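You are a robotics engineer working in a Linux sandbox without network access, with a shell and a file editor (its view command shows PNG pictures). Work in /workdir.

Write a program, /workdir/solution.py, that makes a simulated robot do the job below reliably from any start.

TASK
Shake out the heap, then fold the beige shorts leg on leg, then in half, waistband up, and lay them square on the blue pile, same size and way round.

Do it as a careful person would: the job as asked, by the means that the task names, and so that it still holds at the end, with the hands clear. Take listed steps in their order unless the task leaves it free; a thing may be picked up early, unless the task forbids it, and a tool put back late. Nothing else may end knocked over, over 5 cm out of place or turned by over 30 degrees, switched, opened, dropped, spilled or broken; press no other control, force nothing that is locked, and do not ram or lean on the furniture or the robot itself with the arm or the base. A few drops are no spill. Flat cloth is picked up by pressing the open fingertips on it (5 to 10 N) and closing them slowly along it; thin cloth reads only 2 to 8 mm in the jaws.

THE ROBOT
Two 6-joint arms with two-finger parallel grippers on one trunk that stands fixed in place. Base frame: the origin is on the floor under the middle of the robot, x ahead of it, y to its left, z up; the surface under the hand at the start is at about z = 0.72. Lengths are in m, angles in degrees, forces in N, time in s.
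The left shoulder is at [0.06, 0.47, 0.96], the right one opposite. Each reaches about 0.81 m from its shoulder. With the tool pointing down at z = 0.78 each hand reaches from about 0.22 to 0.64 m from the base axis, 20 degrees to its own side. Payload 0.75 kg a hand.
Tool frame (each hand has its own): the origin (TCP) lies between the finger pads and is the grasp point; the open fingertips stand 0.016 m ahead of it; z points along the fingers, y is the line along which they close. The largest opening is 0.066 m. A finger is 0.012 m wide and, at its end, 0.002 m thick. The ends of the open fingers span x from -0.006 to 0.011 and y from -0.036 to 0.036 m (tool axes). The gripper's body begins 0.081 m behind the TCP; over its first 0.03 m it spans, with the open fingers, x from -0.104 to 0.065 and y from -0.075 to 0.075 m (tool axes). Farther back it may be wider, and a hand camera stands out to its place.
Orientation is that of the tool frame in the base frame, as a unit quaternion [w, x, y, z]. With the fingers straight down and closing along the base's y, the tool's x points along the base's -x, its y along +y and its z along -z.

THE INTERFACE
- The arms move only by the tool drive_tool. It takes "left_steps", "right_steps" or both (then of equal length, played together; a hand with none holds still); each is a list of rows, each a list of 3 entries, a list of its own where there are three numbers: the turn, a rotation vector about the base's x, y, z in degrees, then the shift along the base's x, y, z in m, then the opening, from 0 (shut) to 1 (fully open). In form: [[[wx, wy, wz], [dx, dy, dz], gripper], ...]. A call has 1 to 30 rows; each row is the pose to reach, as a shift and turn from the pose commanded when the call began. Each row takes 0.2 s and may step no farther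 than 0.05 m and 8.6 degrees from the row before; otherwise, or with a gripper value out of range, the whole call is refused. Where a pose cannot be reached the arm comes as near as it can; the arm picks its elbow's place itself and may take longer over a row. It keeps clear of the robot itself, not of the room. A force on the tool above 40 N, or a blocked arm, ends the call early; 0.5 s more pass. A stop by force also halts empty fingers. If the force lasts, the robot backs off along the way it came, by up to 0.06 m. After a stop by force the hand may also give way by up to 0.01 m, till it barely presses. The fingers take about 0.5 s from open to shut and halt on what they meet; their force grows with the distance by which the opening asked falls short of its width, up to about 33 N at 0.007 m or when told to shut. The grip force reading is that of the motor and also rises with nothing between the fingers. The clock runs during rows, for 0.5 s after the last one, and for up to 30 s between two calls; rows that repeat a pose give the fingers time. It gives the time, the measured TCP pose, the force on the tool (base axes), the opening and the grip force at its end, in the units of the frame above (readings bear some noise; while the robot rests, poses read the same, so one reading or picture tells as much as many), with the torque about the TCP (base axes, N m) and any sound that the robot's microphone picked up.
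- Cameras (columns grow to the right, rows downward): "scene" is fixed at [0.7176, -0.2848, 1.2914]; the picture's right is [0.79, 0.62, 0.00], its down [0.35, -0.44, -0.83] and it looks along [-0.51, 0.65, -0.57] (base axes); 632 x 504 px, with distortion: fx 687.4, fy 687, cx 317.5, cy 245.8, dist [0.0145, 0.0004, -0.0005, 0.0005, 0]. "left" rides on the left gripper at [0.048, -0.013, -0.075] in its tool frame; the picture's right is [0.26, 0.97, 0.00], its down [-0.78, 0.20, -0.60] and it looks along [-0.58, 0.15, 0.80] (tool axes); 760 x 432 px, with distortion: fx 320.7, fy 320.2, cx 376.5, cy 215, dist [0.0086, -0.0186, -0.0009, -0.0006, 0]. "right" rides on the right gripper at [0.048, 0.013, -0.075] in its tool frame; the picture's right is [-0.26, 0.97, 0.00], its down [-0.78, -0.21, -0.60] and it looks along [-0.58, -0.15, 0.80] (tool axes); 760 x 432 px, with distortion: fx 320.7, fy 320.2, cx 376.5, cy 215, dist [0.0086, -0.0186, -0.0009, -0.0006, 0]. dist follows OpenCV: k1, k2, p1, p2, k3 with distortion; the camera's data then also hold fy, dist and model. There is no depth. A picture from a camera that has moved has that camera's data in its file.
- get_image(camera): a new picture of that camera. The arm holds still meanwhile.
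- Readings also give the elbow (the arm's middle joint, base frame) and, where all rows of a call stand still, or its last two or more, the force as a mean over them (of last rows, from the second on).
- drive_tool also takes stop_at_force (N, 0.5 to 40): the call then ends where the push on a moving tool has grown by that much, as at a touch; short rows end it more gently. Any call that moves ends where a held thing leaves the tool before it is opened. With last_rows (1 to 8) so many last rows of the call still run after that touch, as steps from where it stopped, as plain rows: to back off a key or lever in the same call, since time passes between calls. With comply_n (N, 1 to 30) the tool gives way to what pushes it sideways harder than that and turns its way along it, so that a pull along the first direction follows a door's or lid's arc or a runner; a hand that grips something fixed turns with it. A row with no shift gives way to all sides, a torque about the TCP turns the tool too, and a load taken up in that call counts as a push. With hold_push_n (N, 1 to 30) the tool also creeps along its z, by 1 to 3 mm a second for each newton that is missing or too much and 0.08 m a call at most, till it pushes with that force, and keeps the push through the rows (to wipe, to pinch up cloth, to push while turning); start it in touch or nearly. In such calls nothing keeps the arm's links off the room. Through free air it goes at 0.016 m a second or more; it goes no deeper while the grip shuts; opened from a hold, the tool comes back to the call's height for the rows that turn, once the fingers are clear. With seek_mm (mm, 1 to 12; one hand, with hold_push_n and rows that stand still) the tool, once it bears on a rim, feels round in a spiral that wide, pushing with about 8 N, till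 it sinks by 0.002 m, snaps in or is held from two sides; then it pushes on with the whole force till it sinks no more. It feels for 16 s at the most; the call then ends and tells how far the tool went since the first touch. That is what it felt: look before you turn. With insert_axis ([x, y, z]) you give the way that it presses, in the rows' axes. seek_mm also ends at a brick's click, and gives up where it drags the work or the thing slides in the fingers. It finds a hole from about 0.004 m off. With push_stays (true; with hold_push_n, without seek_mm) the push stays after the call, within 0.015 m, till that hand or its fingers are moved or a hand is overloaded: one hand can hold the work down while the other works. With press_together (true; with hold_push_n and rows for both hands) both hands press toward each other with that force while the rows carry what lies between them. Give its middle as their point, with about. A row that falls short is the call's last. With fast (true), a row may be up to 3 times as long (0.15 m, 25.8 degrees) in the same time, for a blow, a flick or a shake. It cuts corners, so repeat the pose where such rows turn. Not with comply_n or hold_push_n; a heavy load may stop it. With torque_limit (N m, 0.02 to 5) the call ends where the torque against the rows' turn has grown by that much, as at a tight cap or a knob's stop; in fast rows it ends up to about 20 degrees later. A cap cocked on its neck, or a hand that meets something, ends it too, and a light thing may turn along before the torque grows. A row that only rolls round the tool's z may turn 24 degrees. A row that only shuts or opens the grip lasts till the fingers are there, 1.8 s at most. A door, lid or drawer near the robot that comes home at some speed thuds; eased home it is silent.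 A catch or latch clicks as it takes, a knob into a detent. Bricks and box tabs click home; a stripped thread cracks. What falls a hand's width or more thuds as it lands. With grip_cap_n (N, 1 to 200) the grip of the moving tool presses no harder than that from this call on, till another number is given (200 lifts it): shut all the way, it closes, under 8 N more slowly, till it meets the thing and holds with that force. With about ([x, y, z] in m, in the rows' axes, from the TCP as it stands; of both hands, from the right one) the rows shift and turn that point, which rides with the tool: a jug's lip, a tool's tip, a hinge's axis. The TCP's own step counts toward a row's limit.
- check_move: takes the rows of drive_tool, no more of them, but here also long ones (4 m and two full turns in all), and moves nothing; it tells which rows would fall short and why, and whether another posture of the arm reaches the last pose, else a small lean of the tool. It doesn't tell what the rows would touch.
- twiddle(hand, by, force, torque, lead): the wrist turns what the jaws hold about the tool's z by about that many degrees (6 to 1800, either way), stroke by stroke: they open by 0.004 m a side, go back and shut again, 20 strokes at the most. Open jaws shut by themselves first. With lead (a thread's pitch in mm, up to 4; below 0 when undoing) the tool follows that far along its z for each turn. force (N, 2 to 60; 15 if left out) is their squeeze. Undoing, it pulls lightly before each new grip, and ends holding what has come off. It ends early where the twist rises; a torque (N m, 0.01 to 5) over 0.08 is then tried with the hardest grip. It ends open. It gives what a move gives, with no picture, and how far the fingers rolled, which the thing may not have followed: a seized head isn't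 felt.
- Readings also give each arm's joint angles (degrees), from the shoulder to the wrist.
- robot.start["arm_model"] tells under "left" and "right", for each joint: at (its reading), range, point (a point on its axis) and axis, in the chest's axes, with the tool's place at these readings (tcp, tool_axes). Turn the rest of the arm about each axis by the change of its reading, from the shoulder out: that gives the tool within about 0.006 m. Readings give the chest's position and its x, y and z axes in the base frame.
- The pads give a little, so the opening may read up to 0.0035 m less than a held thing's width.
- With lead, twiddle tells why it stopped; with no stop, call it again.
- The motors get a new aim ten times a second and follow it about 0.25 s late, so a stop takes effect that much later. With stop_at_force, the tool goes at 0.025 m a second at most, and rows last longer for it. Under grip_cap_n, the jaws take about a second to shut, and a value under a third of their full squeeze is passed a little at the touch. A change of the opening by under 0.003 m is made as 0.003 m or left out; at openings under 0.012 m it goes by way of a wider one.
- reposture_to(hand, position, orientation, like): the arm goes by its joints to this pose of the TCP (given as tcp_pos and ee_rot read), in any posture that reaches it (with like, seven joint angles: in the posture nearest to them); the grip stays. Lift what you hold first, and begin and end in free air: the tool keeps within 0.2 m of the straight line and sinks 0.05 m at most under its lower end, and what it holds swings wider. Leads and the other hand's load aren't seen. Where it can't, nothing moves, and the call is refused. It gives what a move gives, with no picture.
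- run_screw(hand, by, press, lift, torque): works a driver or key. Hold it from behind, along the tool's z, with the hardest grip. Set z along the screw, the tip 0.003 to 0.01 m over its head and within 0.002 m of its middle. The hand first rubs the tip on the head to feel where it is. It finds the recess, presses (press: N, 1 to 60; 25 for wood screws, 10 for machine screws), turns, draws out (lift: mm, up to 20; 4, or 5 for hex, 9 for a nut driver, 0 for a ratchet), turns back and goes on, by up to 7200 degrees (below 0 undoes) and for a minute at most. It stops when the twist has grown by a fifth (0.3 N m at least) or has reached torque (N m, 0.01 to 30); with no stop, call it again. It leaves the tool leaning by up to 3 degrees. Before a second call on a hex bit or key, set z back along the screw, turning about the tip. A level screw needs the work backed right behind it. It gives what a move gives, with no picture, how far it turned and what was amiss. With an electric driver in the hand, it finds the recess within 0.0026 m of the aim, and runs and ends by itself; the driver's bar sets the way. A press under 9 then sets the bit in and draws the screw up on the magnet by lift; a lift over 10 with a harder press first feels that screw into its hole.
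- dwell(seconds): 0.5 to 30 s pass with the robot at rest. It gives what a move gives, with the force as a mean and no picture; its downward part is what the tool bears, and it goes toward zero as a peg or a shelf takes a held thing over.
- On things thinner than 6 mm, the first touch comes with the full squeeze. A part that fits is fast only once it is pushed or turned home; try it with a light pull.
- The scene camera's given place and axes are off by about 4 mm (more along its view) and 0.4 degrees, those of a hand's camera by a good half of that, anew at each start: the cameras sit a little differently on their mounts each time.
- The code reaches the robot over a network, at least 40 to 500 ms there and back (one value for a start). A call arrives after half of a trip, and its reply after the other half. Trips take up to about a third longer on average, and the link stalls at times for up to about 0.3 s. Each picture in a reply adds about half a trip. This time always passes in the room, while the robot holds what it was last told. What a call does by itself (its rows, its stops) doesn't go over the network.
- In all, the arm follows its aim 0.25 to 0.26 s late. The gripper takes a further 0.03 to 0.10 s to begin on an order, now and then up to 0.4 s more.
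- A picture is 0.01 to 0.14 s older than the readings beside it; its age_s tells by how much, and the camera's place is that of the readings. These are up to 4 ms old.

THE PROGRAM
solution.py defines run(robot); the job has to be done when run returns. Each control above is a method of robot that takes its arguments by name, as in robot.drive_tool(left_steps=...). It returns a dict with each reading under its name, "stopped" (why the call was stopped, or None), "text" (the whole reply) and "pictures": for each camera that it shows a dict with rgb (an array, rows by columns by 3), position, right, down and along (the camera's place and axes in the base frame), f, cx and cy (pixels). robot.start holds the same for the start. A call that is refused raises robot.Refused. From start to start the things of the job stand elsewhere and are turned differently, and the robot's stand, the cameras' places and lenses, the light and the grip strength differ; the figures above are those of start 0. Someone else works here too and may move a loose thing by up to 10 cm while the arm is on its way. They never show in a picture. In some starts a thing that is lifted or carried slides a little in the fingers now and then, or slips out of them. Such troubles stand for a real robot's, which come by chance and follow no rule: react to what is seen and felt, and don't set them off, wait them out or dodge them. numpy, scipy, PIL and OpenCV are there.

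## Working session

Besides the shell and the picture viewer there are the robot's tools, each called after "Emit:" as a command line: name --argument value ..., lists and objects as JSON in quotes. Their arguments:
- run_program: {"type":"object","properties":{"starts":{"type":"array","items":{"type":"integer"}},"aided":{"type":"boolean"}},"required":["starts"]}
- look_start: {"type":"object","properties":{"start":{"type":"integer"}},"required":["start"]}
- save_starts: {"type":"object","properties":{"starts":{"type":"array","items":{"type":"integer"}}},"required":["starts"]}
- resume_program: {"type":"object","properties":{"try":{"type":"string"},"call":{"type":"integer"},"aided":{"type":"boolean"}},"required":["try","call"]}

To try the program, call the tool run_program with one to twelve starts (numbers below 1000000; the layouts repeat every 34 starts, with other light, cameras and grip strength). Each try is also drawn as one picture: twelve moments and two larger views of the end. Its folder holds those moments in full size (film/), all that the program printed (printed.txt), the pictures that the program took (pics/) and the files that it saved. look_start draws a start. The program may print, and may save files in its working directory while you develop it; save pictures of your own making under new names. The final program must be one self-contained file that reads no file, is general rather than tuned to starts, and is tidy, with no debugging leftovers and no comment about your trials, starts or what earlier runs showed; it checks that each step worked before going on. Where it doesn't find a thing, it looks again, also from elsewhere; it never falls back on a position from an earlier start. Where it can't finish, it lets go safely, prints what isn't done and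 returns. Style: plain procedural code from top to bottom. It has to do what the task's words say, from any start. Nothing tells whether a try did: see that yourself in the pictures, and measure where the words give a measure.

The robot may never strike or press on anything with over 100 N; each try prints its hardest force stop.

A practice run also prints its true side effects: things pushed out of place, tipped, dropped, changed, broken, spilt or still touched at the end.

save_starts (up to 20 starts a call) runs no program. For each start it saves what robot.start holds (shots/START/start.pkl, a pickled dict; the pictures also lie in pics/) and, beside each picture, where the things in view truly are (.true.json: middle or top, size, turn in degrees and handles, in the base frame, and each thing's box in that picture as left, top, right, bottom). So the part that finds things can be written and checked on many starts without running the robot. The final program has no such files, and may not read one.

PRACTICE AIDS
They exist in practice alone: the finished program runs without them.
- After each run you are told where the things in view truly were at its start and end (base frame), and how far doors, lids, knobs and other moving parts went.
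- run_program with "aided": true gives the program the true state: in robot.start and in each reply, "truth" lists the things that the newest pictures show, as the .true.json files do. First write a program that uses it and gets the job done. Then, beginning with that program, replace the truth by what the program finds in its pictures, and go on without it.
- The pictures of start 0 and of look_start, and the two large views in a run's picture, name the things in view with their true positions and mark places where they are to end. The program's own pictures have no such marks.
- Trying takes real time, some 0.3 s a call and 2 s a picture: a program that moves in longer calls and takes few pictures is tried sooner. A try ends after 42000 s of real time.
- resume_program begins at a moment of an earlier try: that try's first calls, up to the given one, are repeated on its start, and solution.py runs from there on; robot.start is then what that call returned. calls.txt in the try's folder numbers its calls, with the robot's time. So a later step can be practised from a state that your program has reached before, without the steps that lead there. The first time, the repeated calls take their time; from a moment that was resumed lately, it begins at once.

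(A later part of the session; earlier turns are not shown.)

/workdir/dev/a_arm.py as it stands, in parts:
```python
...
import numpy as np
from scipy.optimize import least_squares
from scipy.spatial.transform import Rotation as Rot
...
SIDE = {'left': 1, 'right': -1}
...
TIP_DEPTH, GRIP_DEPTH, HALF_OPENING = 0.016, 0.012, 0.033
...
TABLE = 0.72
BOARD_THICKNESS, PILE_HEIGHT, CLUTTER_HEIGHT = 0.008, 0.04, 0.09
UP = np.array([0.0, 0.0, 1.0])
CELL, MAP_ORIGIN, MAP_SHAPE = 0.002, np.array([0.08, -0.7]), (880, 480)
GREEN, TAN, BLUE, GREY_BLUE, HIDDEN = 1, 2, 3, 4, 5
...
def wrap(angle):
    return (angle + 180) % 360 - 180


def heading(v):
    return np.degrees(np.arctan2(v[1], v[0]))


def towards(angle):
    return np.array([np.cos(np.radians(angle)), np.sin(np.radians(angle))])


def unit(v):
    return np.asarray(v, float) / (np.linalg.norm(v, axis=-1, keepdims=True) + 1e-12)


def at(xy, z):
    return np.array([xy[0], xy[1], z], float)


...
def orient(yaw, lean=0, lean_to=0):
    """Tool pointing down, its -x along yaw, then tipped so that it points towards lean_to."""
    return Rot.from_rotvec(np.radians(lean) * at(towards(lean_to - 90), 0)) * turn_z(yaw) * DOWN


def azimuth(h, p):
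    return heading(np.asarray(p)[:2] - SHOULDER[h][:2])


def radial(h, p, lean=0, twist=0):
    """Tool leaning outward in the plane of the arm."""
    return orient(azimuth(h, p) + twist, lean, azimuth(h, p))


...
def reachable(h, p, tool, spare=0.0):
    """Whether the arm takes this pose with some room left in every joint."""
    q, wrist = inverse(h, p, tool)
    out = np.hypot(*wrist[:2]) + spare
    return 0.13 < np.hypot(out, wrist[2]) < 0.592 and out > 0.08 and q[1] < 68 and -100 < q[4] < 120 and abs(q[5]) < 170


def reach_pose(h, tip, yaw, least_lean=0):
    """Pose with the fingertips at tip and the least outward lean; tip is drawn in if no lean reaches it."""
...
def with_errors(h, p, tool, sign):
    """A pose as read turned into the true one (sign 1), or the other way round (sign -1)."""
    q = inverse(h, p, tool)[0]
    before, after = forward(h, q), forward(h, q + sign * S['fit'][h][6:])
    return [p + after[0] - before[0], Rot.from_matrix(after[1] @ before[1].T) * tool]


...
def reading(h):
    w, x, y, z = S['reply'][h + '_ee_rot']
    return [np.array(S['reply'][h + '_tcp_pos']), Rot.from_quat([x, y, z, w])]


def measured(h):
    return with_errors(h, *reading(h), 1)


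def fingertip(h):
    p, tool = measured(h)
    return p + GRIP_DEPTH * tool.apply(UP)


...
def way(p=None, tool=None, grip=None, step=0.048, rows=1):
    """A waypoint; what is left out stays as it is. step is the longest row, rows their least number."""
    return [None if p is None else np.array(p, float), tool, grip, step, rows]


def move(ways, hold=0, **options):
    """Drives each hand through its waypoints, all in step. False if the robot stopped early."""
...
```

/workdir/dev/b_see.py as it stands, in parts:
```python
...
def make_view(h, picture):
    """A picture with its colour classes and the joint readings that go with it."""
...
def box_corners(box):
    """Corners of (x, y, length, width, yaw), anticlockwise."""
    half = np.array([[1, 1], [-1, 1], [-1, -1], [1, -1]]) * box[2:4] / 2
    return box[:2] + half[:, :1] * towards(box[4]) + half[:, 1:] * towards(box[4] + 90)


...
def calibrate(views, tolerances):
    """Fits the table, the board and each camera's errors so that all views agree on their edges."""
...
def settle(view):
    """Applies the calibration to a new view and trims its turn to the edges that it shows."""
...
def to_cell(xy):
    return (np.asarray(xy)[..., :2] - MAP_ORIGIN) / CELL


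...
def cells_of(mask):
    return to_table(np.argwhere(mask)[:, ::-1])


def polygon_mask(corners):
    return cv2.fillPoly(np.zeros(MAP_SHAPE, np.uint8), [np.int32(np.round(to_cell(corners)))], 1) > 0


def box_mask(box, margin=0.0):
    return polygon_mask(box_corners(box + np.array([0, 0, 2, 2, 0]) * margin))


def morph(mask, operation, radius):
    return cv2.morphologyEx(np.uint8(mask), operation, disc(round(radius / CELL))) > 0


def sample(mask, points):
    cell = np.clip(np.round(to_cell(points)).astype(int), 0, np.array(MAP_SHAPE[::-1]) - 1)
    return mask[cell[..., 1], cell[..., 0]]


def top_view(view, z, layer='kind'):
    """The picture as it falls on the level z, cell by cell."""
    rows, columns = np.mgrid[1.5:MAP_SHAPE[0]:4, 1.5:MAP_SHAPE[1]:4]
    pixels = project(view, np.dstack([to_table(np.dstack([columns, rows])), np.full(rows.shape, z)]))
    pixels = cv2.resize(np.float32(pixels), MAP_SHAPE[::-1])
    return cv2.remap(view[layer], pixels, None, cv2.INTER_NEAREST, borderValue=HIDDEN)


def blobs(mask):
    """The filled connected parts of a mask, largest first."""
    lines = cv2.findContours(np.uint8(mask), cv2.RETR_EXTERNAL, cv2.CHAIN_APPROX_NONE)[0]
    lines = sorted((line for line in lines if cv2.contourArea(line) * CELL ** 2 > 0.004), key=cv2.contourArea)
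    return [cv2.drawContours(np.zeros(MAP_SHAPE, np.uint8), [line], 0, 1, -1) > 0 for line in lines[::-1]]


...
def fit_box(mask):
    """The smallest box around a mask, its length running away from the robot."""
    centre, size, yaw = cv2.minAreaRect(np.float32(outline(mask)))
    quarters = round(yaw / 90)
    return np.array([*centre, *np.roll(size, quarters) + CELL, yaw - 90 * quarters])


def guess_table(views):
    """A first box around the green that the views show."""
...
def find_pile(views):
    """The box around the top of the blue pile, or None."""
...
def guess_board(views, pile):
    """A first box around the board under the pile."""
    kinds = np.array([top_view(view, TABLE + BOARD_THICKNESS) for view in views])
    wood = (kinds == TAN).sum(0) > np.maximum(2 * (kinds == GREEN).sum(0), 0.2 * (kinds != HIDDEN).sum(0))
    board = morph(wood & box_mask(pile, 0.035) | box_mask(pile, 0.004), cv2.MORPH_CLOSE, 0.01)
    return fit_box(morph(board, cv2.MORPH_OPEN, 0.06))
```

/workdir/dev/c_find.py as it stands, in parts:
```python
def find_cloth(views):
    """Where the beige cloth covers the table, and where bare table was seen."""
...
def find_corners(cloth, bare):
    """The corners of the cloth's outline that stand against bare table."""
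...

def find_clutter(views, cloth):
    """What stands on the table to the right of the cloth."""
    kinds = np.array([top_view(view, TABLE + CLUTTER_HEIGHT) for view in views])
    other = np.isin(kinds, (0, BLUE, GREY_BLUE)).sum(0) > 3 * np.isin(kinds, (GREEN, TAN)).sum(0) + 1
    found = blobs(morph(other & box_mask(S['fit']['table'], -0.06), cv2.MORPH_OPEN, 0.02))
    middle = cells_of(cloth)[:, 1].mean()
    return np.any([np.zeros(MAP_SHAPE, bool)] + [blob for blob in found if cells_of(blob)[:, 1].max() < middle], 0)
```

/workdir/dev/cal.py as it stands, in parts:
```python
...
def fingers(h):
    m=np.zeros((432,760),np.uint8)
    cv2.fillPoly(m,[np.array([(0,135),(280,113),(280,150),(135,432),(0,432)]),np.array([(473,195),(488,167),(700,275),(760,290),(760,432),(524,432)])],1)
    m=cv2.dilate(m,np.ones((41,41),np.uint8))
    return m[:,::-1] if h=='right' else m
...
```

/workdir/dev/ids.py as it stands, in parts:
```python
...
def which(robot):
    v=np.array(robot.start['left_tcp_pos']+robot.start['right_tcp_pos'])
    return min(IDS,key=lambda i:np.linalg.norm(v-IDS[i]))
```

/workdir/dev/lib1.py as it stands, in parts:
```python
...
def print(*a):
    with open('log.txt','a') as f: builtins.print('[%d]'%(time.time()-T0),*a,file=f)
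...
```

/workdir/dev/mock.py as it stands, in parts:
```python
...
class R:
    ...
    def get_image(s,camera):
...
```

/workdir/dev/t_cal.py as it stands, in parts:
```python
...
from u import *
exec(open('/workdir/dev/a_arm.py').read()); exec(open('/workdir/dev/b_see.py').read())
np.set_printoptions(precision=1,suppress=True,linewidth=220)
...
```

View /workdir/tmp/a.png

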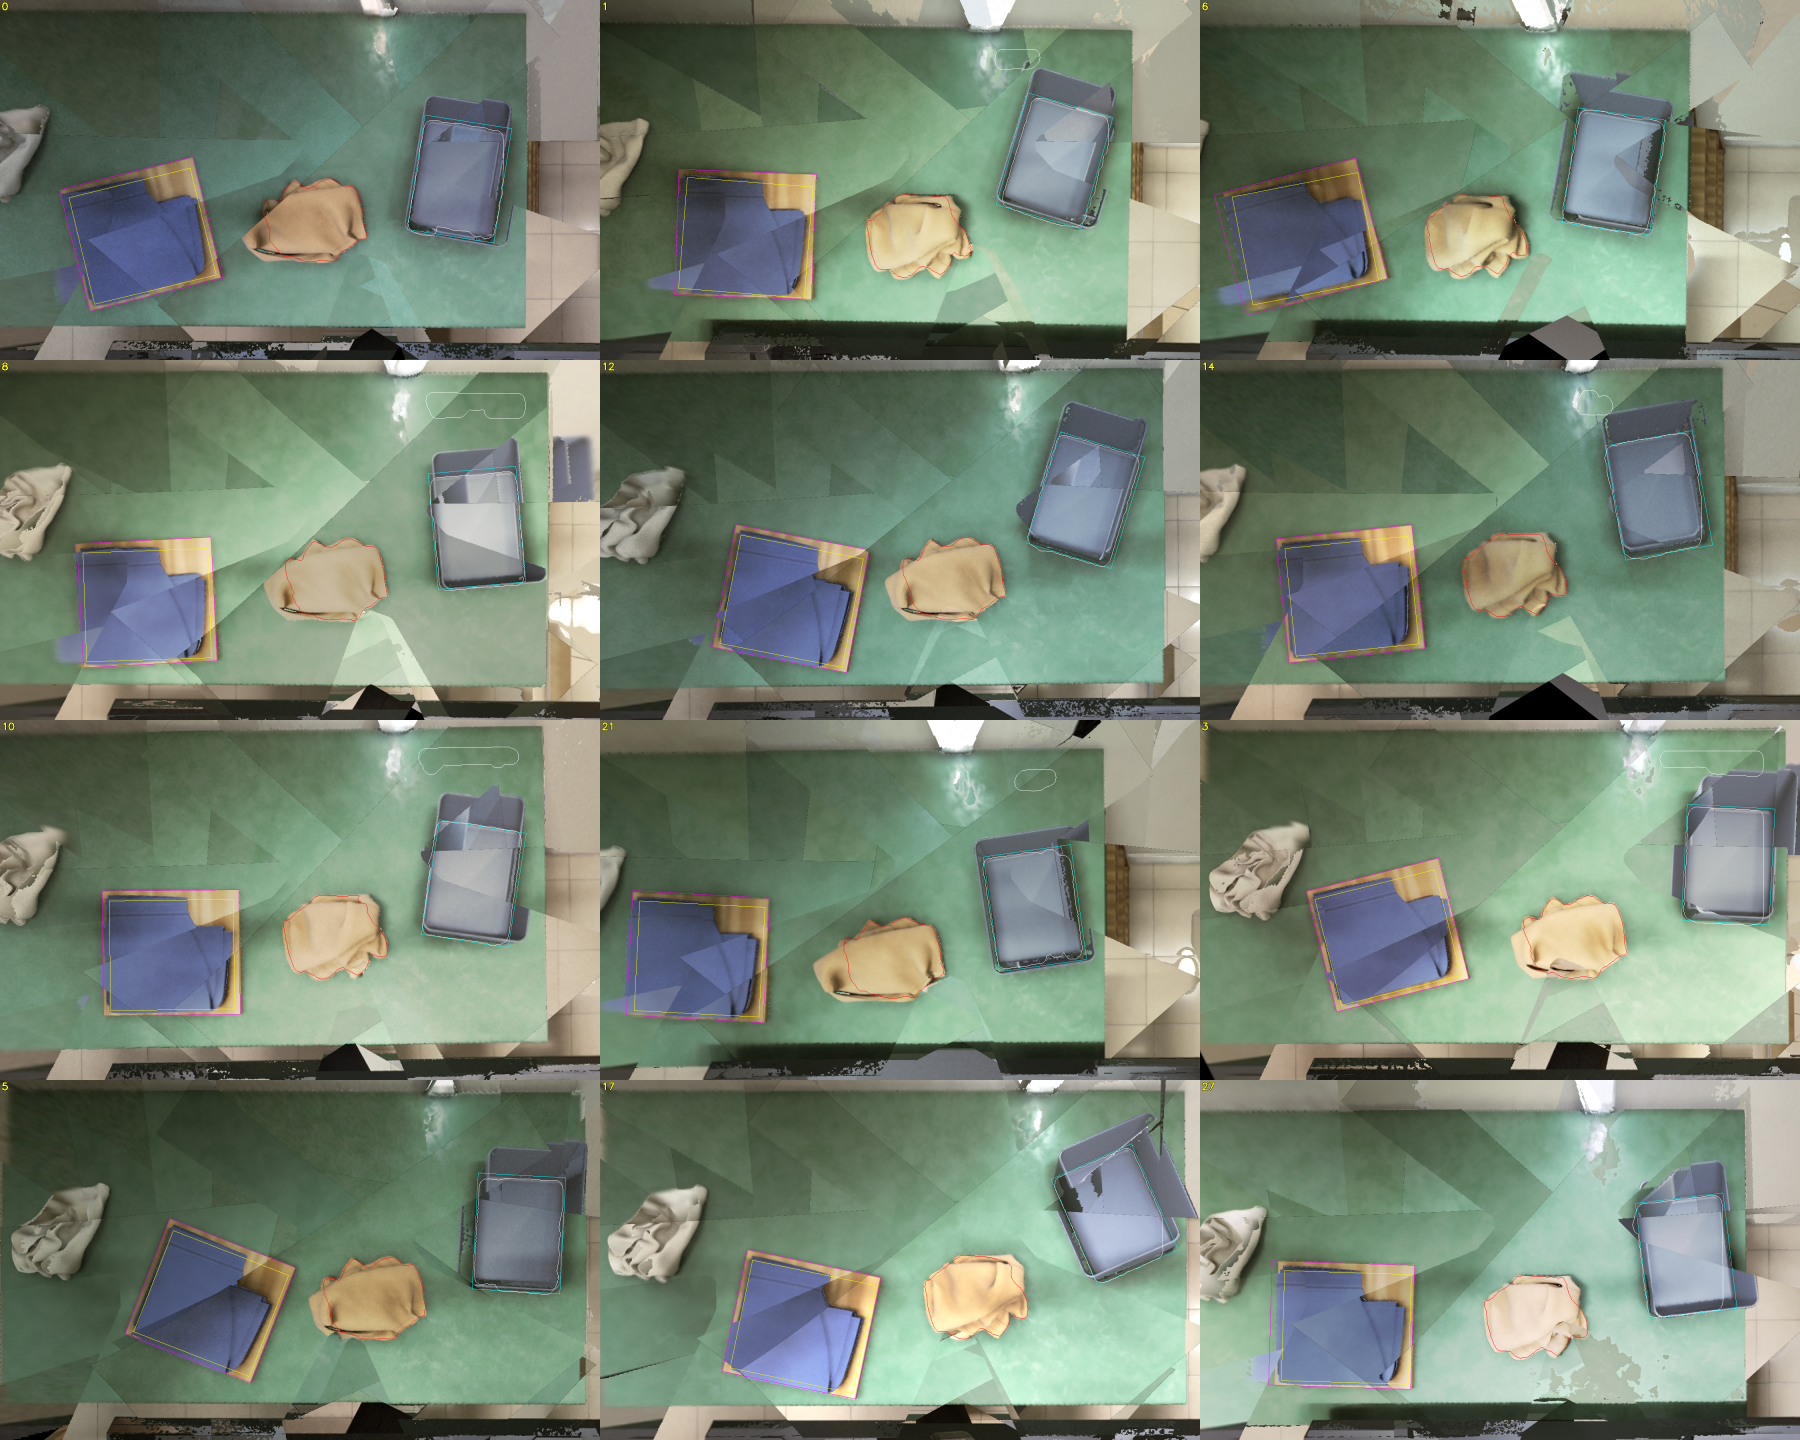

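```bash
cd /workdir; python3 - <<'E'
s=open('dev/c_find.py').read()
a=s.index('def find_clutter(')
s=s[:a]+'''def find_clutter(views, cloth):
    """What stands on the table to the right of the cloth, within reach."""
    kinds = np.array([top_view(view, TABLE + CLUTTER_HEIGHT) for view in views])
    other = np.isin(kinds, (0, BLUE, GREY_BLUE)).sum(0) > 3 * np.isin(kinds, (GREEN, TAN)).sum(0) + 1
    clutter = np.zeros(MAP_SHAPE, bool)
    for blob in blobs(morph(other & box_mask(S['fit']['table'], -0.06), cv2.MORPH_OPEN, 0.02)):
        if cells_of(blob)[:, 1].max() < cells_of(cloth)[:, 1].mean() and cells_of(blob)[:, 0].min() < 0.7:
            clutter |= blob
    return clutter


def roundness(corner):
    """Small for the sharp square corner of a waistband, large for a fold."""
    return corner['blunt'] / 0.002 + abs(corner['angle'] - 90) / 12 + abs(corner['crowd'] - 0.26) / 0.04


def edge_point(cloth, point, outward, lane=0.012):
    """Where the cloth ends on the way outward through point."""
    along, across = np.meshgrid(np.arange(-0.07, 0.07, CELL), np.linspace(-lane, lane, 7))
    inside = sample(cloth, point + along[..., None] * outward + across[..., None] * towards(heading(outward) + 90))
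    return point + outward * (along[inside].max() if inside.any() else 0.0)


def waist_ends(cloth, left, right):
    """The two ends of the waistband's edge, which lies towards the robot from about left to about right."""
    outward = towards(heading(left - right) + 90)
    edge = np.array([edge_point(cloth, left + (right - left) * s, outward, CELL) for s in np.linspace(0.08, 0.92, 20)])
    fit = cv2.fitLine(np.float32(edge), cv2.DIST_L1, 0, 1e-4, 1e-4).ravel()
    along, middle = fit[:2] * np.sign(fit[:2] @ (left - right)), fit[2:]
    outward = towards(heading(along) + 90)
    ends = []
    for guess, sideways in ((left, along), (right, -along)):
        end = middle + along * ((guess - middle) @ along)
        end = edge_point(cloth, end - 0.024 * outward, sideways, 0.006) + 0.024 * outward
        ends.append(edge_point(cloth, end - 0.022 * sideways, outward) + 0.022 * sideways)
    return ends


def cloth_shift(view, cloth, point, level):
    """How far the cloth's outline near point lies from its place in the map; None if it is gone."""
    kind, centre, span = top_view(view, level + 0.008), tuple(np.round(to_cell(point))), 12
    seen = cv2.getRectSubPix(np.float32(kind == TAN) - np.isin(kind, (GREEN, BLUE, GREY_BLUE)), (49, 49), centre)
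    if np.abs(seen).sum() < 200:
        return np.zeros(2)
    known = cv2.getRectSubPix(np.float32(cloth) * 2 - 1, (49 + 2 * span,) * 2, centre)
    agreement = cv2.matchTemplate(known, seen, cv2.TM_CCORR).ravel() / np.abs(seen).sum()
    shifts = (span - np.mgrid[:2 * span + 1, :2 * span + 1][::-1].reshape(2, -1).T) * CELL
    best = np.argmax(agreement - 2.5 * np.linalg.norm(shifts, axis=1))
    note('track', np.round(shifts[best] * 1000), float(agreement[best]))  # DEV
    return shifts[best] if agreement[best] > 0.55 else None
'''
open('dev/c_find.py','w').write(s)
E
cat > dev/d_job.py <<'E'


# ---------------------------------------------------------------- looking

def picture(h):
    reply = S['robot'].get_image(camera=h)
    record(h, reply)  # DEV
    view = make_view(h, reply['pictures'][h])
    return settle(view) if 'board' in S['fit'] else view


def rest_way(h):
    p = np.array([0.33, 0.42 * SIDE[h], 1.08])
    return way(p, radial(h, p, 15, 60 * SIDE[h]), 1, 0.12)


def look_way(h, xy, height, swing=0):
    """Waypoint from which the hand's camera sees xy from above, between its fingers."""
    lean_to = azimuth(h, xy) - swing * SIDE[h]
    for lean in range(47, 100, 4):
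        tool = orient(lean_to + 160 * SIDE[h], lean, lean_to)
        ray = tool.apply([-0.78, 0.13 * SIDE[h], 0.62])
        p = at(xy, TABLE) + ray * height / ray[2] - tool.apply([0.048, -0.013 * SIDE[h], -0.075])
        if reachable(h, p, tool, 0.025):
            return way(p, tool, 1, 0.12)
    return look_way(h, xy, height, swing - 10) if swing > 0 else rest_way(h)


def look(targets, height, swings=(0,), parked=()):
    """Pictures from above of each hand's target."""
    views = []
    for swing in swings:
        ways = {h: [look_way(h, xy, height, swing)] for h, xy in targets.items()}
        move({**ways, **{h: [rest_way(h)] for h in parked}}, hold=1)
        views += [picture(h) for h in targets]
    return views


def survey():
    """Looks round, calibrates the cameras and finds table, pile, heap and clutter."""
    views = [make_view(h, start) for h, start in S['robot'].start['pictures'].items()]
    for rise in (0.0, 0.1):
        for x, y, z, lean, twist in SURVEY_POSES:
            move({h: [way([x, y * SIDE[h], z + rise], radial(h, [x, y * SIDE[h]], lean, twist * SIDE[h]), 1, 0.1)]
                  for h in HANDS}, hold=1)
            views += [picture(h) for h in HANDS]
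        table = guess_table(views)
        if table is None:
            continue
        S['fit']['table'] = table
        calibrate(views, (0.15, 0.08, 0.04))
        pile = find_pile(views)
        if pile is None:
            continue
        S['fit']['board'] = guess_board(views, pile)
        calibrate(views, (0.04, 0.02))
        cloth, S['pile'] = find_cloth(views)[0], find_pile(views)
        if cloth is None or S['pile'] is None:
            continue
        S['middle'], S['clutter'] = cells_of(cloth).mean(0), find_clutter(views, cloth)
        S['near'] = np.sort(box_corners(S['fit']['table'])[:, 0])[:2].mean()
        S['room'] = [cells_of(S['clutter'])[:, 1].max(initial=-0.35), box_corners(S['fit']['board'])[:, 1].min()]
        note('survey', S['near'], np.array(S['room']), S['pile'], S['fit']['left'][6:].round(1), S['fit']['right'][6:].round(1))  # DEV
        return True
    return False


# ---------------------------------------------------------------- handling cloth

def touch_point(xy, tool, level):
    """Where the TCP is when the fingertips touch the level at xy."""
    axes = tool.as_matrix()
    tip = TIP_DEPTH * axes[:, 2]
    return at(xy - tip[:2], level - tip[2] - min(0.011 * axes[2, 0], -0.006 * axes[2, 0]))


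def clear_of_clutter(p, tool):
    body = p + tool.apply([[x, y, -0.07] for x in (-0.11, 0, 0.09) for y in (-0.08, 0, 0.08)])
    return not (sample(S['clutter'], body) & (body[:, 2] < TABLE + CLUTTER_HEIGHT)).any()


def pinch_tool(h, places, yaws, leeway=30, least_lean=0):
    """The most upright tool with level fingertips that reaches the places, its pads about along one of yaws."""
    choices = [(abs(off) * 20 / max(leeway, 1) + lean + 25 * rank, yaw + off, lean) for rank, yaw in enumerate(yaws)
               for off in range(-leeway, leeway + 1, 10) for lean in range(least_lean, 46, 4)]
    for _, yaw, lean in sorted(choices):
        tool = orient(yaw, lean, yaw if abs(wrap(yaw - azimuth(h, places[0]))) < 90 else yaw + 180)
        touches = [touch_point(xy, tool, TABLE) for xy in places]
        if all(reachable(h, p - 0.01 * UP, tool, 0.012) and clear_of_clutter(p, tool) for p in touches):
            return tool if min(p[0] for p in touches) > NEAREST else None
    return None


def edge_bite(h, point, outward, yaws, depth=None, **limits):
    """A pinch over an edge: one finger pins the cloth, the other sweeps in from beside it."""
    start = point + outward * (HALF_OPENING - (depth or BITE))
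    places = [start, start - outward * SWEEP]
    return places + [pinch_tool(h, places, yaws, **limits)]


def holds(hands):
    return all(0.0005 < S['reply'][h + '_width'] < 0.035 for h in hands)


def pinch(bites, cloth, level=TABLE, opening=1.0):
    """Presses the open fingertips down and closes them; a bite is where they land, where they meet, and the tool."""
    if any(tool is None for _, _, tool in bites.values()):
        note('no tool', {h: b[0].round(3) for h, b in bites.items()})  # DEV
        return False
    touch = {h: touch_point(start, tool, level) for h, (start, _, tool) in bites.items()}
    ways = {}
    for h, (_, _, tool) in bites.items():
        back = -tool.apply(UP) if tool.apply([1, 0, 0])[2] < 0 else UP
        ways[h] = [way(touch[h] + 0.09 * back + 0.08 * UP, tool, 1, 0.11), way(touch[h] + 0.09 * back)]
    if not move(ways):
        return False
    tag('hover')  # DEV
    for h in bites:
        shift = cloth_shift(picture(h), cloth, bites[h][0], level)
        if shift is None:
            return False
        touch[h][:2] += shift
    move({h: [way(touch[h] + 0.055 * UP, grip=opening), way(touch[h] + 0.025 * UP)] for h in bites})
    report('low', bites)  # DEV
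    for h in bites:
        S['sent'][h] = reading(h)
    move({h: [way(touch[h] + 0.002 * UP, rows=2)] for h in bites}, hold=5, hold_push_n=PUSH, insert_axis=[0, 0, -1])
    report('press', bites)  # DEV
    for h in bites:
        S[h][0] = at(S[h][0], measured(h)[0][2] - 0.005)
        S['sent'][h] = with_errors(h, *S[h][:2], -1)
    meet = {h: S[h][0] + at(end - start, 0) for h, (start, end, _) in bites.items()}
    move({h: [way(meet[h], grip=0.15, rows=5), way(meet[h] + 0.006 * UP, grip=0)] for h in bites}, hold=1, grip_cap_n=200)
    report('shut', bites)  # DEV
    move({h: [way(meet[h] + 0.012 * UP, grip=0), way(rows=2), way(meet[h] + 0.05 * UP, rows=2)] for h in bites},
         grip_cap_n=SQUEEZE)
    report('lift', bites)  # DEV
    if not holds(bites):
        release(bites)
        return False
    return True


def release(hands, away=(0, 0)):
    move({h: [way(S[h][0] + 0.004 * UP, grip=0.6), way(rows=3), way(S[h][0] + at(away, 0.045), rows=2),
              way(S[h][0] + at(away, 0.13), grip=1)] for h in hands}, grip_cap_n=200)


def carry(h, tip, yaw, step=0.048, lean=0):
    return way(*reach_pose(h, tip, yaw, lean), step=step)


def shake(hands, times):
    move({h: [way(S[h][0] - 0.1 * k * UP, step=0.12) for _ in range(times) for k in (1, 0)] for h in hands}, hold=1)
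    report('shake', hands)  # DEV
    return holds(hands)


def carry_between(span, stations):
    """Carries an edge between the hands; a station is its middle, its yaw and tilt, the row length and the lean."""
    ways = {h: [] for h in HANDS}
    for middle, yaw, tilt, step, lean in stations:
        half = Rot.from_euler('ZX', [yaw, tilt], degrees=True).apply([0, span / 2, 0])
        for h in HANDS:
            ways[h].append(carry(h, middle + SIDE[h] * half, yaw - 90 * SIDE[h], step, lean))
    return move(ways) and holds(HANDS)


# ---------------------------------------------------------------- the job

def take_first_corner():
    """The left hand pinches the corner of the heap that looks most like one of the waistband's."""
    for attempt in range(4):
        tag('heap')  # DEV
        cloth, bare = find_cloth(look({'left': S['middle']}, 0.42 + 0.04 * attempt, (0, 50), ['right']))
        if cloth is None:
            continue
        S['middle'] = cells_of(cloth).mean(0)
        corners = sorted(find_corners(cloth, bare), key=lambda corner: roundness(corner) + 60 * min(
            [np.linalg.norm(corner['point'] - hint) for hint in S['hints']], default=0))
        corners = dev_corner(corners, (3,) if not S['hints'] else (2, 3))  # DEV
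        for corner in corners[:2]:
            inward = unit(sum(corner['edges']))
            place = corner['point'] + inward * (0.018 + corner['blunt'])
            tool = pinch_tool('left', [place], [heading(inward)], 50)
            if tool is not None:
                if pinch({'left': [place, place + 0.003 * inward, tool]}, cloth, opening=0.72):
                    return True
                break
    return False


def take_second_corner():
    """Shakes the shorts from the left hand, lays them out, and pinches the waistband's far corner with the right."""
    x, y = max(0.31, S['near'] + 0.12), np.clip(S['room'][0] + 0.23, 0.03, 0.16)
    for yaw in FAN_YAWS:
        move({'left': [way(S['left'][0] + 0.1 * UP), carry('left', [0.38, y + 0.12, 1.42], yaw, 0.09)],
              'right': [rest_way('right')] * 2})
        if not shake(['left'], 2):
            return False
        snap('scene', 'hang')  # DEV
        end = np.array([x + 0.15, y + 0.23])
        move({'left': [carry('left', [x - 0.02, y + 0.3, 1.39], yaw, 0.07, 45), carry('left', [x, y, 1.07], yaw, 0.06, 45),
                       carry('left', [x + 0.02, y, 1.0], yaw, 0.04, 45), carry('left', [x + 0.1, y + 0.13, 0.93], yaw + 20, 0.05, 30),
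                       carry('left', at(end, 0.82), yaw + 40, 0.05, 15)]})
        if not holds(['left']):
            return False
        tag('fan')  # DEV
        held, views = fingertip('left'), []
        S['hints'], S['middle'] = [held[:2]], np.array([x + 0.08, y + 0.08])
        for swing in (0, 50):
            views += look({'right': [x + 0.09, min(y - 0.09, 0.02)]}, 0.4, [swing])
            cloth, bare = find_cloth(views)
            if cloth is None:
                continue
            found = []
            for corner in find_corners(cloth, bare):
                span, to_hand = np.linalg.norm(at(corner['point'], TABLE) - held), unit(held[:2] - corner['point'])
                corner['edges'].sort(key=lambda edge: -edge @ to_hand)
                corner['span'] = span  # DEV
                if 0.29 < span < 0.39 and corner['edges'][0] @ to_hand > 0.8 and roundness(corner) < 8:
                    found.append(corner)
            found = dev_corner(sorted(found, key=roundness), (2, 3), find_corners(cloth, bare), held)  # DEV
            if found:
                corner = min(found, key=roundness)
                waist, seam = corner['edges']
                outward = unit(waist * (seam @ waist) - seam)
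                if pinch({'right': edge_bite('right', corner['point'] + INSET * waist, outward, [heading(waist)])}, cloth):
                    return holds(HANDS)
                views = []
    return False


def lay_flat():
    """Shakes the shorts by their waistband and lays them out; gives the waistband's ends and how open they lie."""
    x, y = max(0.305, S['near'] + 0.07), np.clip(S['room'][0] + 0.27, 0.04, 0.2)
    if not (carry_between(WAIST_SPAN - 0.03, [([0.38, y, 1.0], 0, 0, 0.06, 21)])
            and carry_between(WAIST_SPAN, [([0.36, y, 1.29], 0, 0, 0.08, 42)]) and shake(HANDS, 3)):
        return None
    snap('scene', 'spread')  # DEV
    laid = carry_between(WAIST_SPAN, [([0.66, y, 1.2], 0, 0, 0.1, 66), ([0.68, y, 1.1], 0, 0, 0.1, 60),
                                      ([0.6, y, 0.97], 0, 0, 0.05, 48), ([0.43, y, 0.83], 0, 0, 0.048, 21),
                                      ([x + 0.03, y, 0.77], 0, 0, 0.04, 0), ([x, y, TABLE + 0.012], 0, 0, 0.03, 0)])
    if not laid:
        return None
    S['hints'], S['middle'] = [fingertip(h)[:2] + [-0.02, 0.018 * SIDE[h]] for h in HANDS], np.array([x + 0.1, y])
    release(HANDS)
    tag('flat')  # DEV
    cloth, bare = find_cloth(look({'left': [x + 0.12, y + 0.16], 'right': [x + 0.12, y - 0.16]}, 0.52))
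    if cloth is None:
        return None
    left, right = S['hints'] = waist_ends(cloth, *S['hints'])
    across, down = unit(left - right), towards(heading(left - right) - 90)
    shape = [(0.0, 0.18), (0.2, 0.24), (0.4, 0.24), (0.4, -0.24), (0.2, -0.24), (0.0, -0.18)]
    covered = 1 - bare[polygon_mask([(left + right) / 2 + a * down + b * across for a, b in shape])].mean()
    note('flat', left, right, float(covered)); truth('flat')  # DEV
    return cloth, left, right, covered


def waist_bites(left, right, insets, **limits):
    across = unit(left - right)
    outward = towards(heading(across) + 90)
    return {h: edge_bite(h, end - SIDE[h] * across * insets[h], outward, [heading(-SIDE[h] * across)], **limits)
            for h, end in zip(HANDS, (left, right)) if h in insets}


def shake_out():
    """From the heap to shorts that lie open with their waistband towards the robot."""
    if not (take_first_corner() and take_second_corner()):
        return None
    for attempt in range(3):
        flat = lay_flat()
        if flat is None:
            return None
        cloth, left, right, covered = flat
        if covered > OPEN_ENOUGH - 0.04 * attempt and np.linalg.norm(left - right) > WAIST_SPAN:
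            return cloth, left, right
        if attempt == 2 or not pinch(waist_bites(left, right, {h: INSET for h in HANDS}), cloth):
            return None


def fold_legs(cloth, left, right):
    """Lays the waistband's left end on its right one and lifts it doubled, so that leg falls on leg."""
    if not pinch(waist_bites(left, right, {'left': INSET}), cloth):
        return None
    across, down = unit(left - right), towards(heading(left - right) - 90)
    middle, radius = (left + right) / 2 + 0.022 * down, np.linalg.norm(left - right) / 2 - INSET
    arc = [(middle + across * radius * towards(a)[0] + down * 0.03 * towards(a)[1], 0.85 * radius * towards(a)[1], a)
           for a in range(30, 181, 30)]
    if not move({'left': [carry('left', at(xy, TABLE + 0.016 + rise), heading(-across) + a, 0.045) for xy, rise, a in arc]}):
        return None
    S['hints'] = [right]
    release(['left'])
    centre = (left + right) / 2
    for attempt in range(3):
        tag('leg')  # DEV
        cloth, _ = find_cloth(look({'left': (centre + right) / 2 + 0.04 * down}, 0.36, parked=['right']))
        truth('leg'); dev_variant(attempt)  # DEV
        if cloth is None:
            continue
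        centre, corner = waist_ends(cloth, centre, right)
        insets = {'left': INSET, 'right': STACK_INSET + np.clip((right - corner) @ across, 0, 0.015)}
        note('leg', centre, corner, insets)  # DEV
        if pinch(waist_bites(centre, corner, insets, depth=STACK_BITE, leeway=0, least_lean=28), cloth):
            span = np.linalg.norm(fingertip('left') - fingertip('right'))
            if not dev_stack(): continue  # DEV
            return span
    return None


def fold_half(span):
    """Lets the doubled legs down on the table and lays the waistband over them."""
    x = max(0.22, S['near'] + 0.04)
    y = min(np.clip(S['room'][0] + 0.17, -0.03, 0.07), S['room'][1] - 0.2) + span / 2
    if not (carry_between(span, [([0.36, y, 0.95], 0, 0, 0.06, 33), ([0.4, y, 1.31], 0, TILT, 0.08, 51)]) and shake(HANDS, 3)):
        return False
    snap('scene', 'half')  # DEV
    if not carry_between(span, [([x + 0.24, y - SPLAY, 1.2], 0, TILT, 0.04, 45), ([x + 0.15, y - 0.7 * SPLAY, 1.14], 0, TILT, 0.03, 42),
                                ([x + 0.01, y, 1.0], 0, 0, 0.035, 36)]):
        return False
    snap('scene', 'z')  # DEV
    if not carry_between(span, [([x + 0.1, y, 0.92], 0, 0, 0.035, 33), ([x + 0.21, y, 0.82], 0, 0, 0.035, 33),
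                                ([x + 0.255, y, TABLE + 0.025], 0, 0, 0.03, 33)]):
        return False
    report('folded')  # DEV
    S['hints'], S['middle'] = [fingertip('right')[:2] + [0.02, -0.02]], np.array([x + 0.13, y - 0.04])
    release(HANDS)
    return True


def see_folded():
    tag('folded')  # DEV
    cloth, _ = find_cloth(look({'left': S['middle']}, 0.52, (0, 50), ['right']))
    note('folded', fit_box(cloth)); truth('folded')  # DEV
    return cloth


def see_pile():
    tag('pile')  # DEV
    views = look({'left': S['pile'][:2]}, 0.56, (50, 0), ['right'])
    pile = find_pile(views)
    note('pile', pile, TR.get('folded blue shorts'))  # DEV
    return pile


def draw_onto_pile(cloth, pile):
    """Draws the folded shorts up onto the pile by their straight side."""
    box = fit_box(cloth)
    ahead, last = towards(box[4] + 90), towards(pile[4] + 90)
    along = (cells_of(cloth).mean(0) - box[:2]) @ towards(box[4]) + LANE
    edge = edge_point(cloth, box[:2] + along * towards(box[4]) + ahead * box[3] / 2, ahead)
    if not pinch({'left': edge_bite('left', edge, ahead, [box[4]], SIDE_BITE)}, cloth):
        return False
    start = fingertip('left')[:2]
    end = pile[:2] + along * towards(pile[4]) + last * ((edge - box[:2]) @ ahead - 0.025)
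    tails = [start - TRAIL * ahead, end - TRAIL * last]
    length = np.linalg.norm(tails[1] - tails[0])
    track = CubicHermiteSpline([0, length], tails, [ahead, last])
    ways = []
    for s in np.linspace(0, length, int(length / 0.03))[1:]:
        z = TABLE + min(0.05 + 1.2 * s, LIFT, PILE_HEIGHT + 0.02 + 0.9 * (length - s))
        ways.append(carry('left', at(track(s) + TRAIL * unit(track(s, 1)), z), heading(track(s, 1))))
    dev_watch(ways)  # DEV
    if not move({'left': ways}):
        return False
    report('placed', ['left'])  # DEV
    release(['left'], 0.015 * last)
    return True


def run(robot):
    S.update(robot=robot, reply=robot.start, hints=[], fit={'scene': np.zeros(6), 'left': np.zeros(12), 'right': np.zeros(12)})
    S['sent'] = {h: reading(h) for h in HANDS}
    for h in HANDS:
        S[h] = measured(h) + [1.0]
    dev_start()  # DEV
    if not survey():
        print('Not done: the table, the pile or the heap was not found.')
        return
    flat = shake_out()
    span = flat and fold_legs(*flat)
    if span and fold_half(span):
        pile = see_pile()
        draw_onto_pile(see_folded(), pile)
        tag('end')  # DEV
        look({'left': pile[:2]}, 0.56, (50, 0), ['right'])
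        truth('end')  # DEV
E
python3 - <<'E'
s=open('/workdir/dev/a_arm.py').read()
s=s.replace("from scipy.optimize","from scipy.interpolate import CubicHermiteSpline\nfrom scipy.optimize")
s=s.replace("\nS = {}",'''SURVEY_POSES = ((0.35, 0.4, 1.12, 15, -80), (0.32, 0.22, 1.15, 5, 0), (0.35, 0.42, 1.12, 15, 80),
                (0.42, 0.48, 1.15, 30, 165), (0.42, 0.15, 1.13, 38, 165))
NEAREST = 0.245
PUSH, SQUEEZE = 9, 14
BITE, STACK_BITE, SIDE_BITE, SWEEP = 0.04, 0.045, 0.05, 0.025
INSET, STACK_INSET = 0.018, 0.026
WAIST_SPAN, OPEN_ENOUGH = 0.335, 0.8
FAN_YAWS = (-150, -120, -180)
TILT, SPLAY, LANE, TRAIL, LIFT = 10, 0.04, 0.0, 0.18, 0.12

S = {}''')
open('/workdir/dev/a_arm.py','w').write(s)
E
cat > dev/devlib.py <<'E'
import time,pickle,warnings
warnings.filterwarnings('ignore')
T0=time.time(); TR={}; LOG=[]; D={'tag':'survey'}
def note(*a):
    with open('log.txt','a') as f: print('[%d|%.1f]'%(time.time()-T0,S['reply']['time_s']),*[np.round(x,3).tolist() if isinstance(x,(np.ndarray,float)) else x for x in a],file=f)
def report(tag,hands=HANDS):
    r=S['reply']
    for h in hands:
        m=measured(h); note(tag,h,m[0],'err',np.round((m[0]-S[h][0])*1000).astype(int),'r',np.round(np.degrees((S[h][1].inv()*m[1]).as_rotvec()),1),'Fz',r[h+'_force'][2],'w',r[h+'_width']*1000,'g',r[h+'_grasp_force'])
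def absorb(r):
    for t in r.get('truth',[]) or []:
        if t['name'].startswith('folded') and t['centre'][2]<0.745: continue
        TR[t['name']]=t
def truth(tag=''):
    t=TR.get('beige shorts')
    if t: note('  TRUTH',tag,t['own_corners'],'neck',t['neck'],'top',t['top_z'],'open',t['lies_open'],{k:v for k,v in t.items() if k not in('name','box','own_corners','neck','centre','top_z','lies_open','corners')} or '',t['corners'] if tag in('folded','end') else '')
    return t
def tag(t): D['tag']=t
def record(h,r,tag=None):
    absorb(r)
    LOG.append(dict(h=h,tag=tag or D['tag'],truth=dict(TR),t=S['reply']['time_s'],reply={k:v for k,v in S['reply'].items() if k not in('pictures','text','truth')}))
    pickle.dump(LOG,open('log.pkl','wb'))
    pickle.dump({k:v for k,v in S.items() if k in('fit','near','room','pile','middle','hints')},open('state.pkl','wb'))
def snap(h,tag):
    r=S['robot'].get_image(camera=h); record(h,r,tag); return truth(tag) if any(t['name']=='beige shorts' for t in r.get('truth') or []) else None
def dev_start():
    robot=S['robot']
    for h in HANDS+('scene',): record(h,robot.start,'start')
    n=which(robot); D['v']=v=STARTS.index(n) if n in STARTS else 0; D['n']=n; globals().update(variant(v)); note('start',n,variant(v))
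def dev_corner(corners,idx,every=None,held=None):
    t=TR.get('beige shorts')
    def miss(c): return min(np.linalg.norm(c['point']-t['own_corners'][i][:2]) for i in idx) if t else 0
    truth(D['tag'])
    for c in (corners if every is None else every)[:6]: note('   corner','*' if miss(c)<.033 else ' ',c['point'],round(c['angle']),'round',round(roundness(c),1),'runs',np.array(c['runs']),'span',0. if held is None else float(np.linalg.norm(at(c['point'],TABLE)-held)))
    if corners and miss(corners[0])>0.033: note('VISION WRONG',corners[0]['point'])
    return [c for c in corners if miss(c)<=0.033]
E
cat > dev/e8.py <<'E'
STARTS=[0,1,6,8,12,14,10,21,3,5,17,27]
PINCHES=[dict(STACK_BITE=0.042,SWEEP=0.03,PUSH=9),dict(STACK_BITE=0.052,SWEEP=0.012,PUSH=9),dict(STACK_BITE=0.046,SWEEP=0.025,PUSH=14)]
def variant(v): return dict(TILT=(0,12)[v%2],SPLAY=(0.03,0.06)[v//2%2],LIFT=(0.11,0.15)[v//4%2])
def dev_variant(k):
    globals().update(PINCHES[(D['v']+k)%3]); note('pinch',PINCHES[(D['v']+k)%3])
def dev_stack():
    move({h:[way(S[h][0]+0.04*UP,rows=2)] for h in HANDS}); t=snap('right','stack'); snap('left','stack')
    globals().update(SWEEP=0.025,PUSH=9)
    if not t or min(t['own_corners'][2][2],t['own_corners'][3][2])>0.76: return True
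    note('STACK FAILED'); move({h:[way(S[h][0]-[0.02,0,0.07],rows=3)] for h in HANDS}); release(HANDS); return False
def dev_watch(ways):
    n=len(ways)//2
    move({'left':ways[:n],'right':[way([0.5,-0.15,1.0],orient(80,25,60),1,0.1)]*n} if 0 else {'left':ways[:n]}); del ways[:n]; snap('scene','carry'); snap('left','carry')
E
cat dev/mock.py; cat dev/ids.py | cut -c1-200 | tail -5
```

```text
import sys,pickle,json,numpy as np,os
from scipy.spatial.transform import Rotation as Rot
sys.path.insert(0,'/workdir/dev')
import lib0
from lay import things
class R:
    class Refused(Exception): pass
    def __init__(s,n):
        s.start=pickle.load(open(f'/workdir/shots/{n}/start.pkl','rb')); th=things(n); y=th['beige shorts']['centre'][1]
        th.setdefault('work basket',dict(name='work basket',centre=[0.6,y-0.36,0.765],yaw=0))
        b=th.get('pile board',dict(centre=[0.43,y+0.44],yaw=-90)); th['folded blue shorts']=dict(name='folded blue shorts',centre=b['centre'][:2]+[0.752],yaw=b['yaw'])
        s.start['truth']=list(th.values()); s.th=th
        s.r=dict(s.start); s.n=n
    def drive_tool(s,fast=False,**k):
        r=dict(s.r); n=0
        assert not (fast and 'hold_push_n' in k)
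        for h in('left','right'):
            rows=k.get(h+'_steps')
            if rows is None: continue
            assert 1<=len(rows)<=30 and n in(0,len(rows)); n=len(rows)
            p0=np.array(g['S'][h][0]);R0=g['S'][h][1];pp,RR=p0,R0;bad=0
            for w,d,gr in rows:
                p=p0+d;Q=Rot.from_rotvec(np.radians(w))*R0
                assert np.linalg.norm(p-pp)<=(0.15 if fast else 0.05) and np.degrees((Q*RR.inv()).magnitude())<=(25.8 if fast else 8.6)
                if not lib0.ok(h,p,Q) and not bad: print(s.n,'t',round(r['time_s'],1),'unreach',h,p.round(3),lib0.ik(h,p,Q));bad=1
                pp,RR=p,Q
            if 'hold_push_n' in k: p=p-[0,0,0.012]
            r[h+'_tcp_pos']=p.tolist();r[h+'_ee_rot']=lib0.r2q(Q);r[h+'_width']=max(gr*0.066,0.004)
        r['time_s']+=0.2*n+0.7;s.r=r;return dict(r)
    def get_image(s,camera):
        import inspect
        tag=inspect.stack()[1].frame.f_locals.get('tag'); L=[f.frame.f_locals for f in inspect.stack() if f.function=='go'][0]; t=s.th['beige shorts']
        def put(o,nk,c): t.update(own_corners=[list(p)+[0.72] for p in o],neck=list(nk)+[.72],centre=list(c)+[.72])
        if tag=='fan': w=L['w']+[0.1*(1 if L['v']%2 else -1),0]; put([w,w,w,w+[.1,.33]],w+[0.03,.17],L['w'])
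        if tag=='flat': y=L['yc']; put([(.7,y+.3),(.7,y-.3),(.26,y-.19),(.26,y+.19)],(.26,y),(.5,y))
        if tag=='leg': y=L['yc']; e=y-.19*(1 if L['h']=='left' else -1); put([(.7,y+.3),(.7,y-.3),(.26,e),(.26,e)],(.26,y),(.5,y))
        if tag=='folded': y=L['y2']; t['corners']=[[.26,y,0],[.26,y+.1,0],[.53,y,0],[.53,y+.1,0]]
        s.r['time_s']+=0.3
        return {'pictures':s.start['pictures'],'truth':s.start['truth']}
    def check_move(s,**k): return {'text':''}
    def dwell(s,seconds): s.r['time_s']+=seconds; return dict(s.r)
os.chdir('/workdir/tmp')
for n in map(int,sys.argv[1:]):
    g={};exec(compile(open('/workdir/solution.py').read(),'/workdir/solution.py','exec'),g); r=R(n); g['run'](r); print(n,'time',r.r['time_s'])
IDS={0: [0.489, 0.3494, 0.9781, 0.3521, -0.0114, 0.9536], 1: [0.4051, 0.2709, 1.0404, 0.3494, -0.0486, 1.0137], 2: [0.2767, 0.0831, 1.0737, 0.3754, -0.1812, 1.0002], 3: [0.3349, 0.11, 1.0106, 0.3862, 
def which(robot):
    v=np.array(robot.start['left_tcp_pos']+robot.start['right_tcp_pos'])
    return min(IDS,key=lambda i:np.linalg.norm(v-IDS[i]))
```

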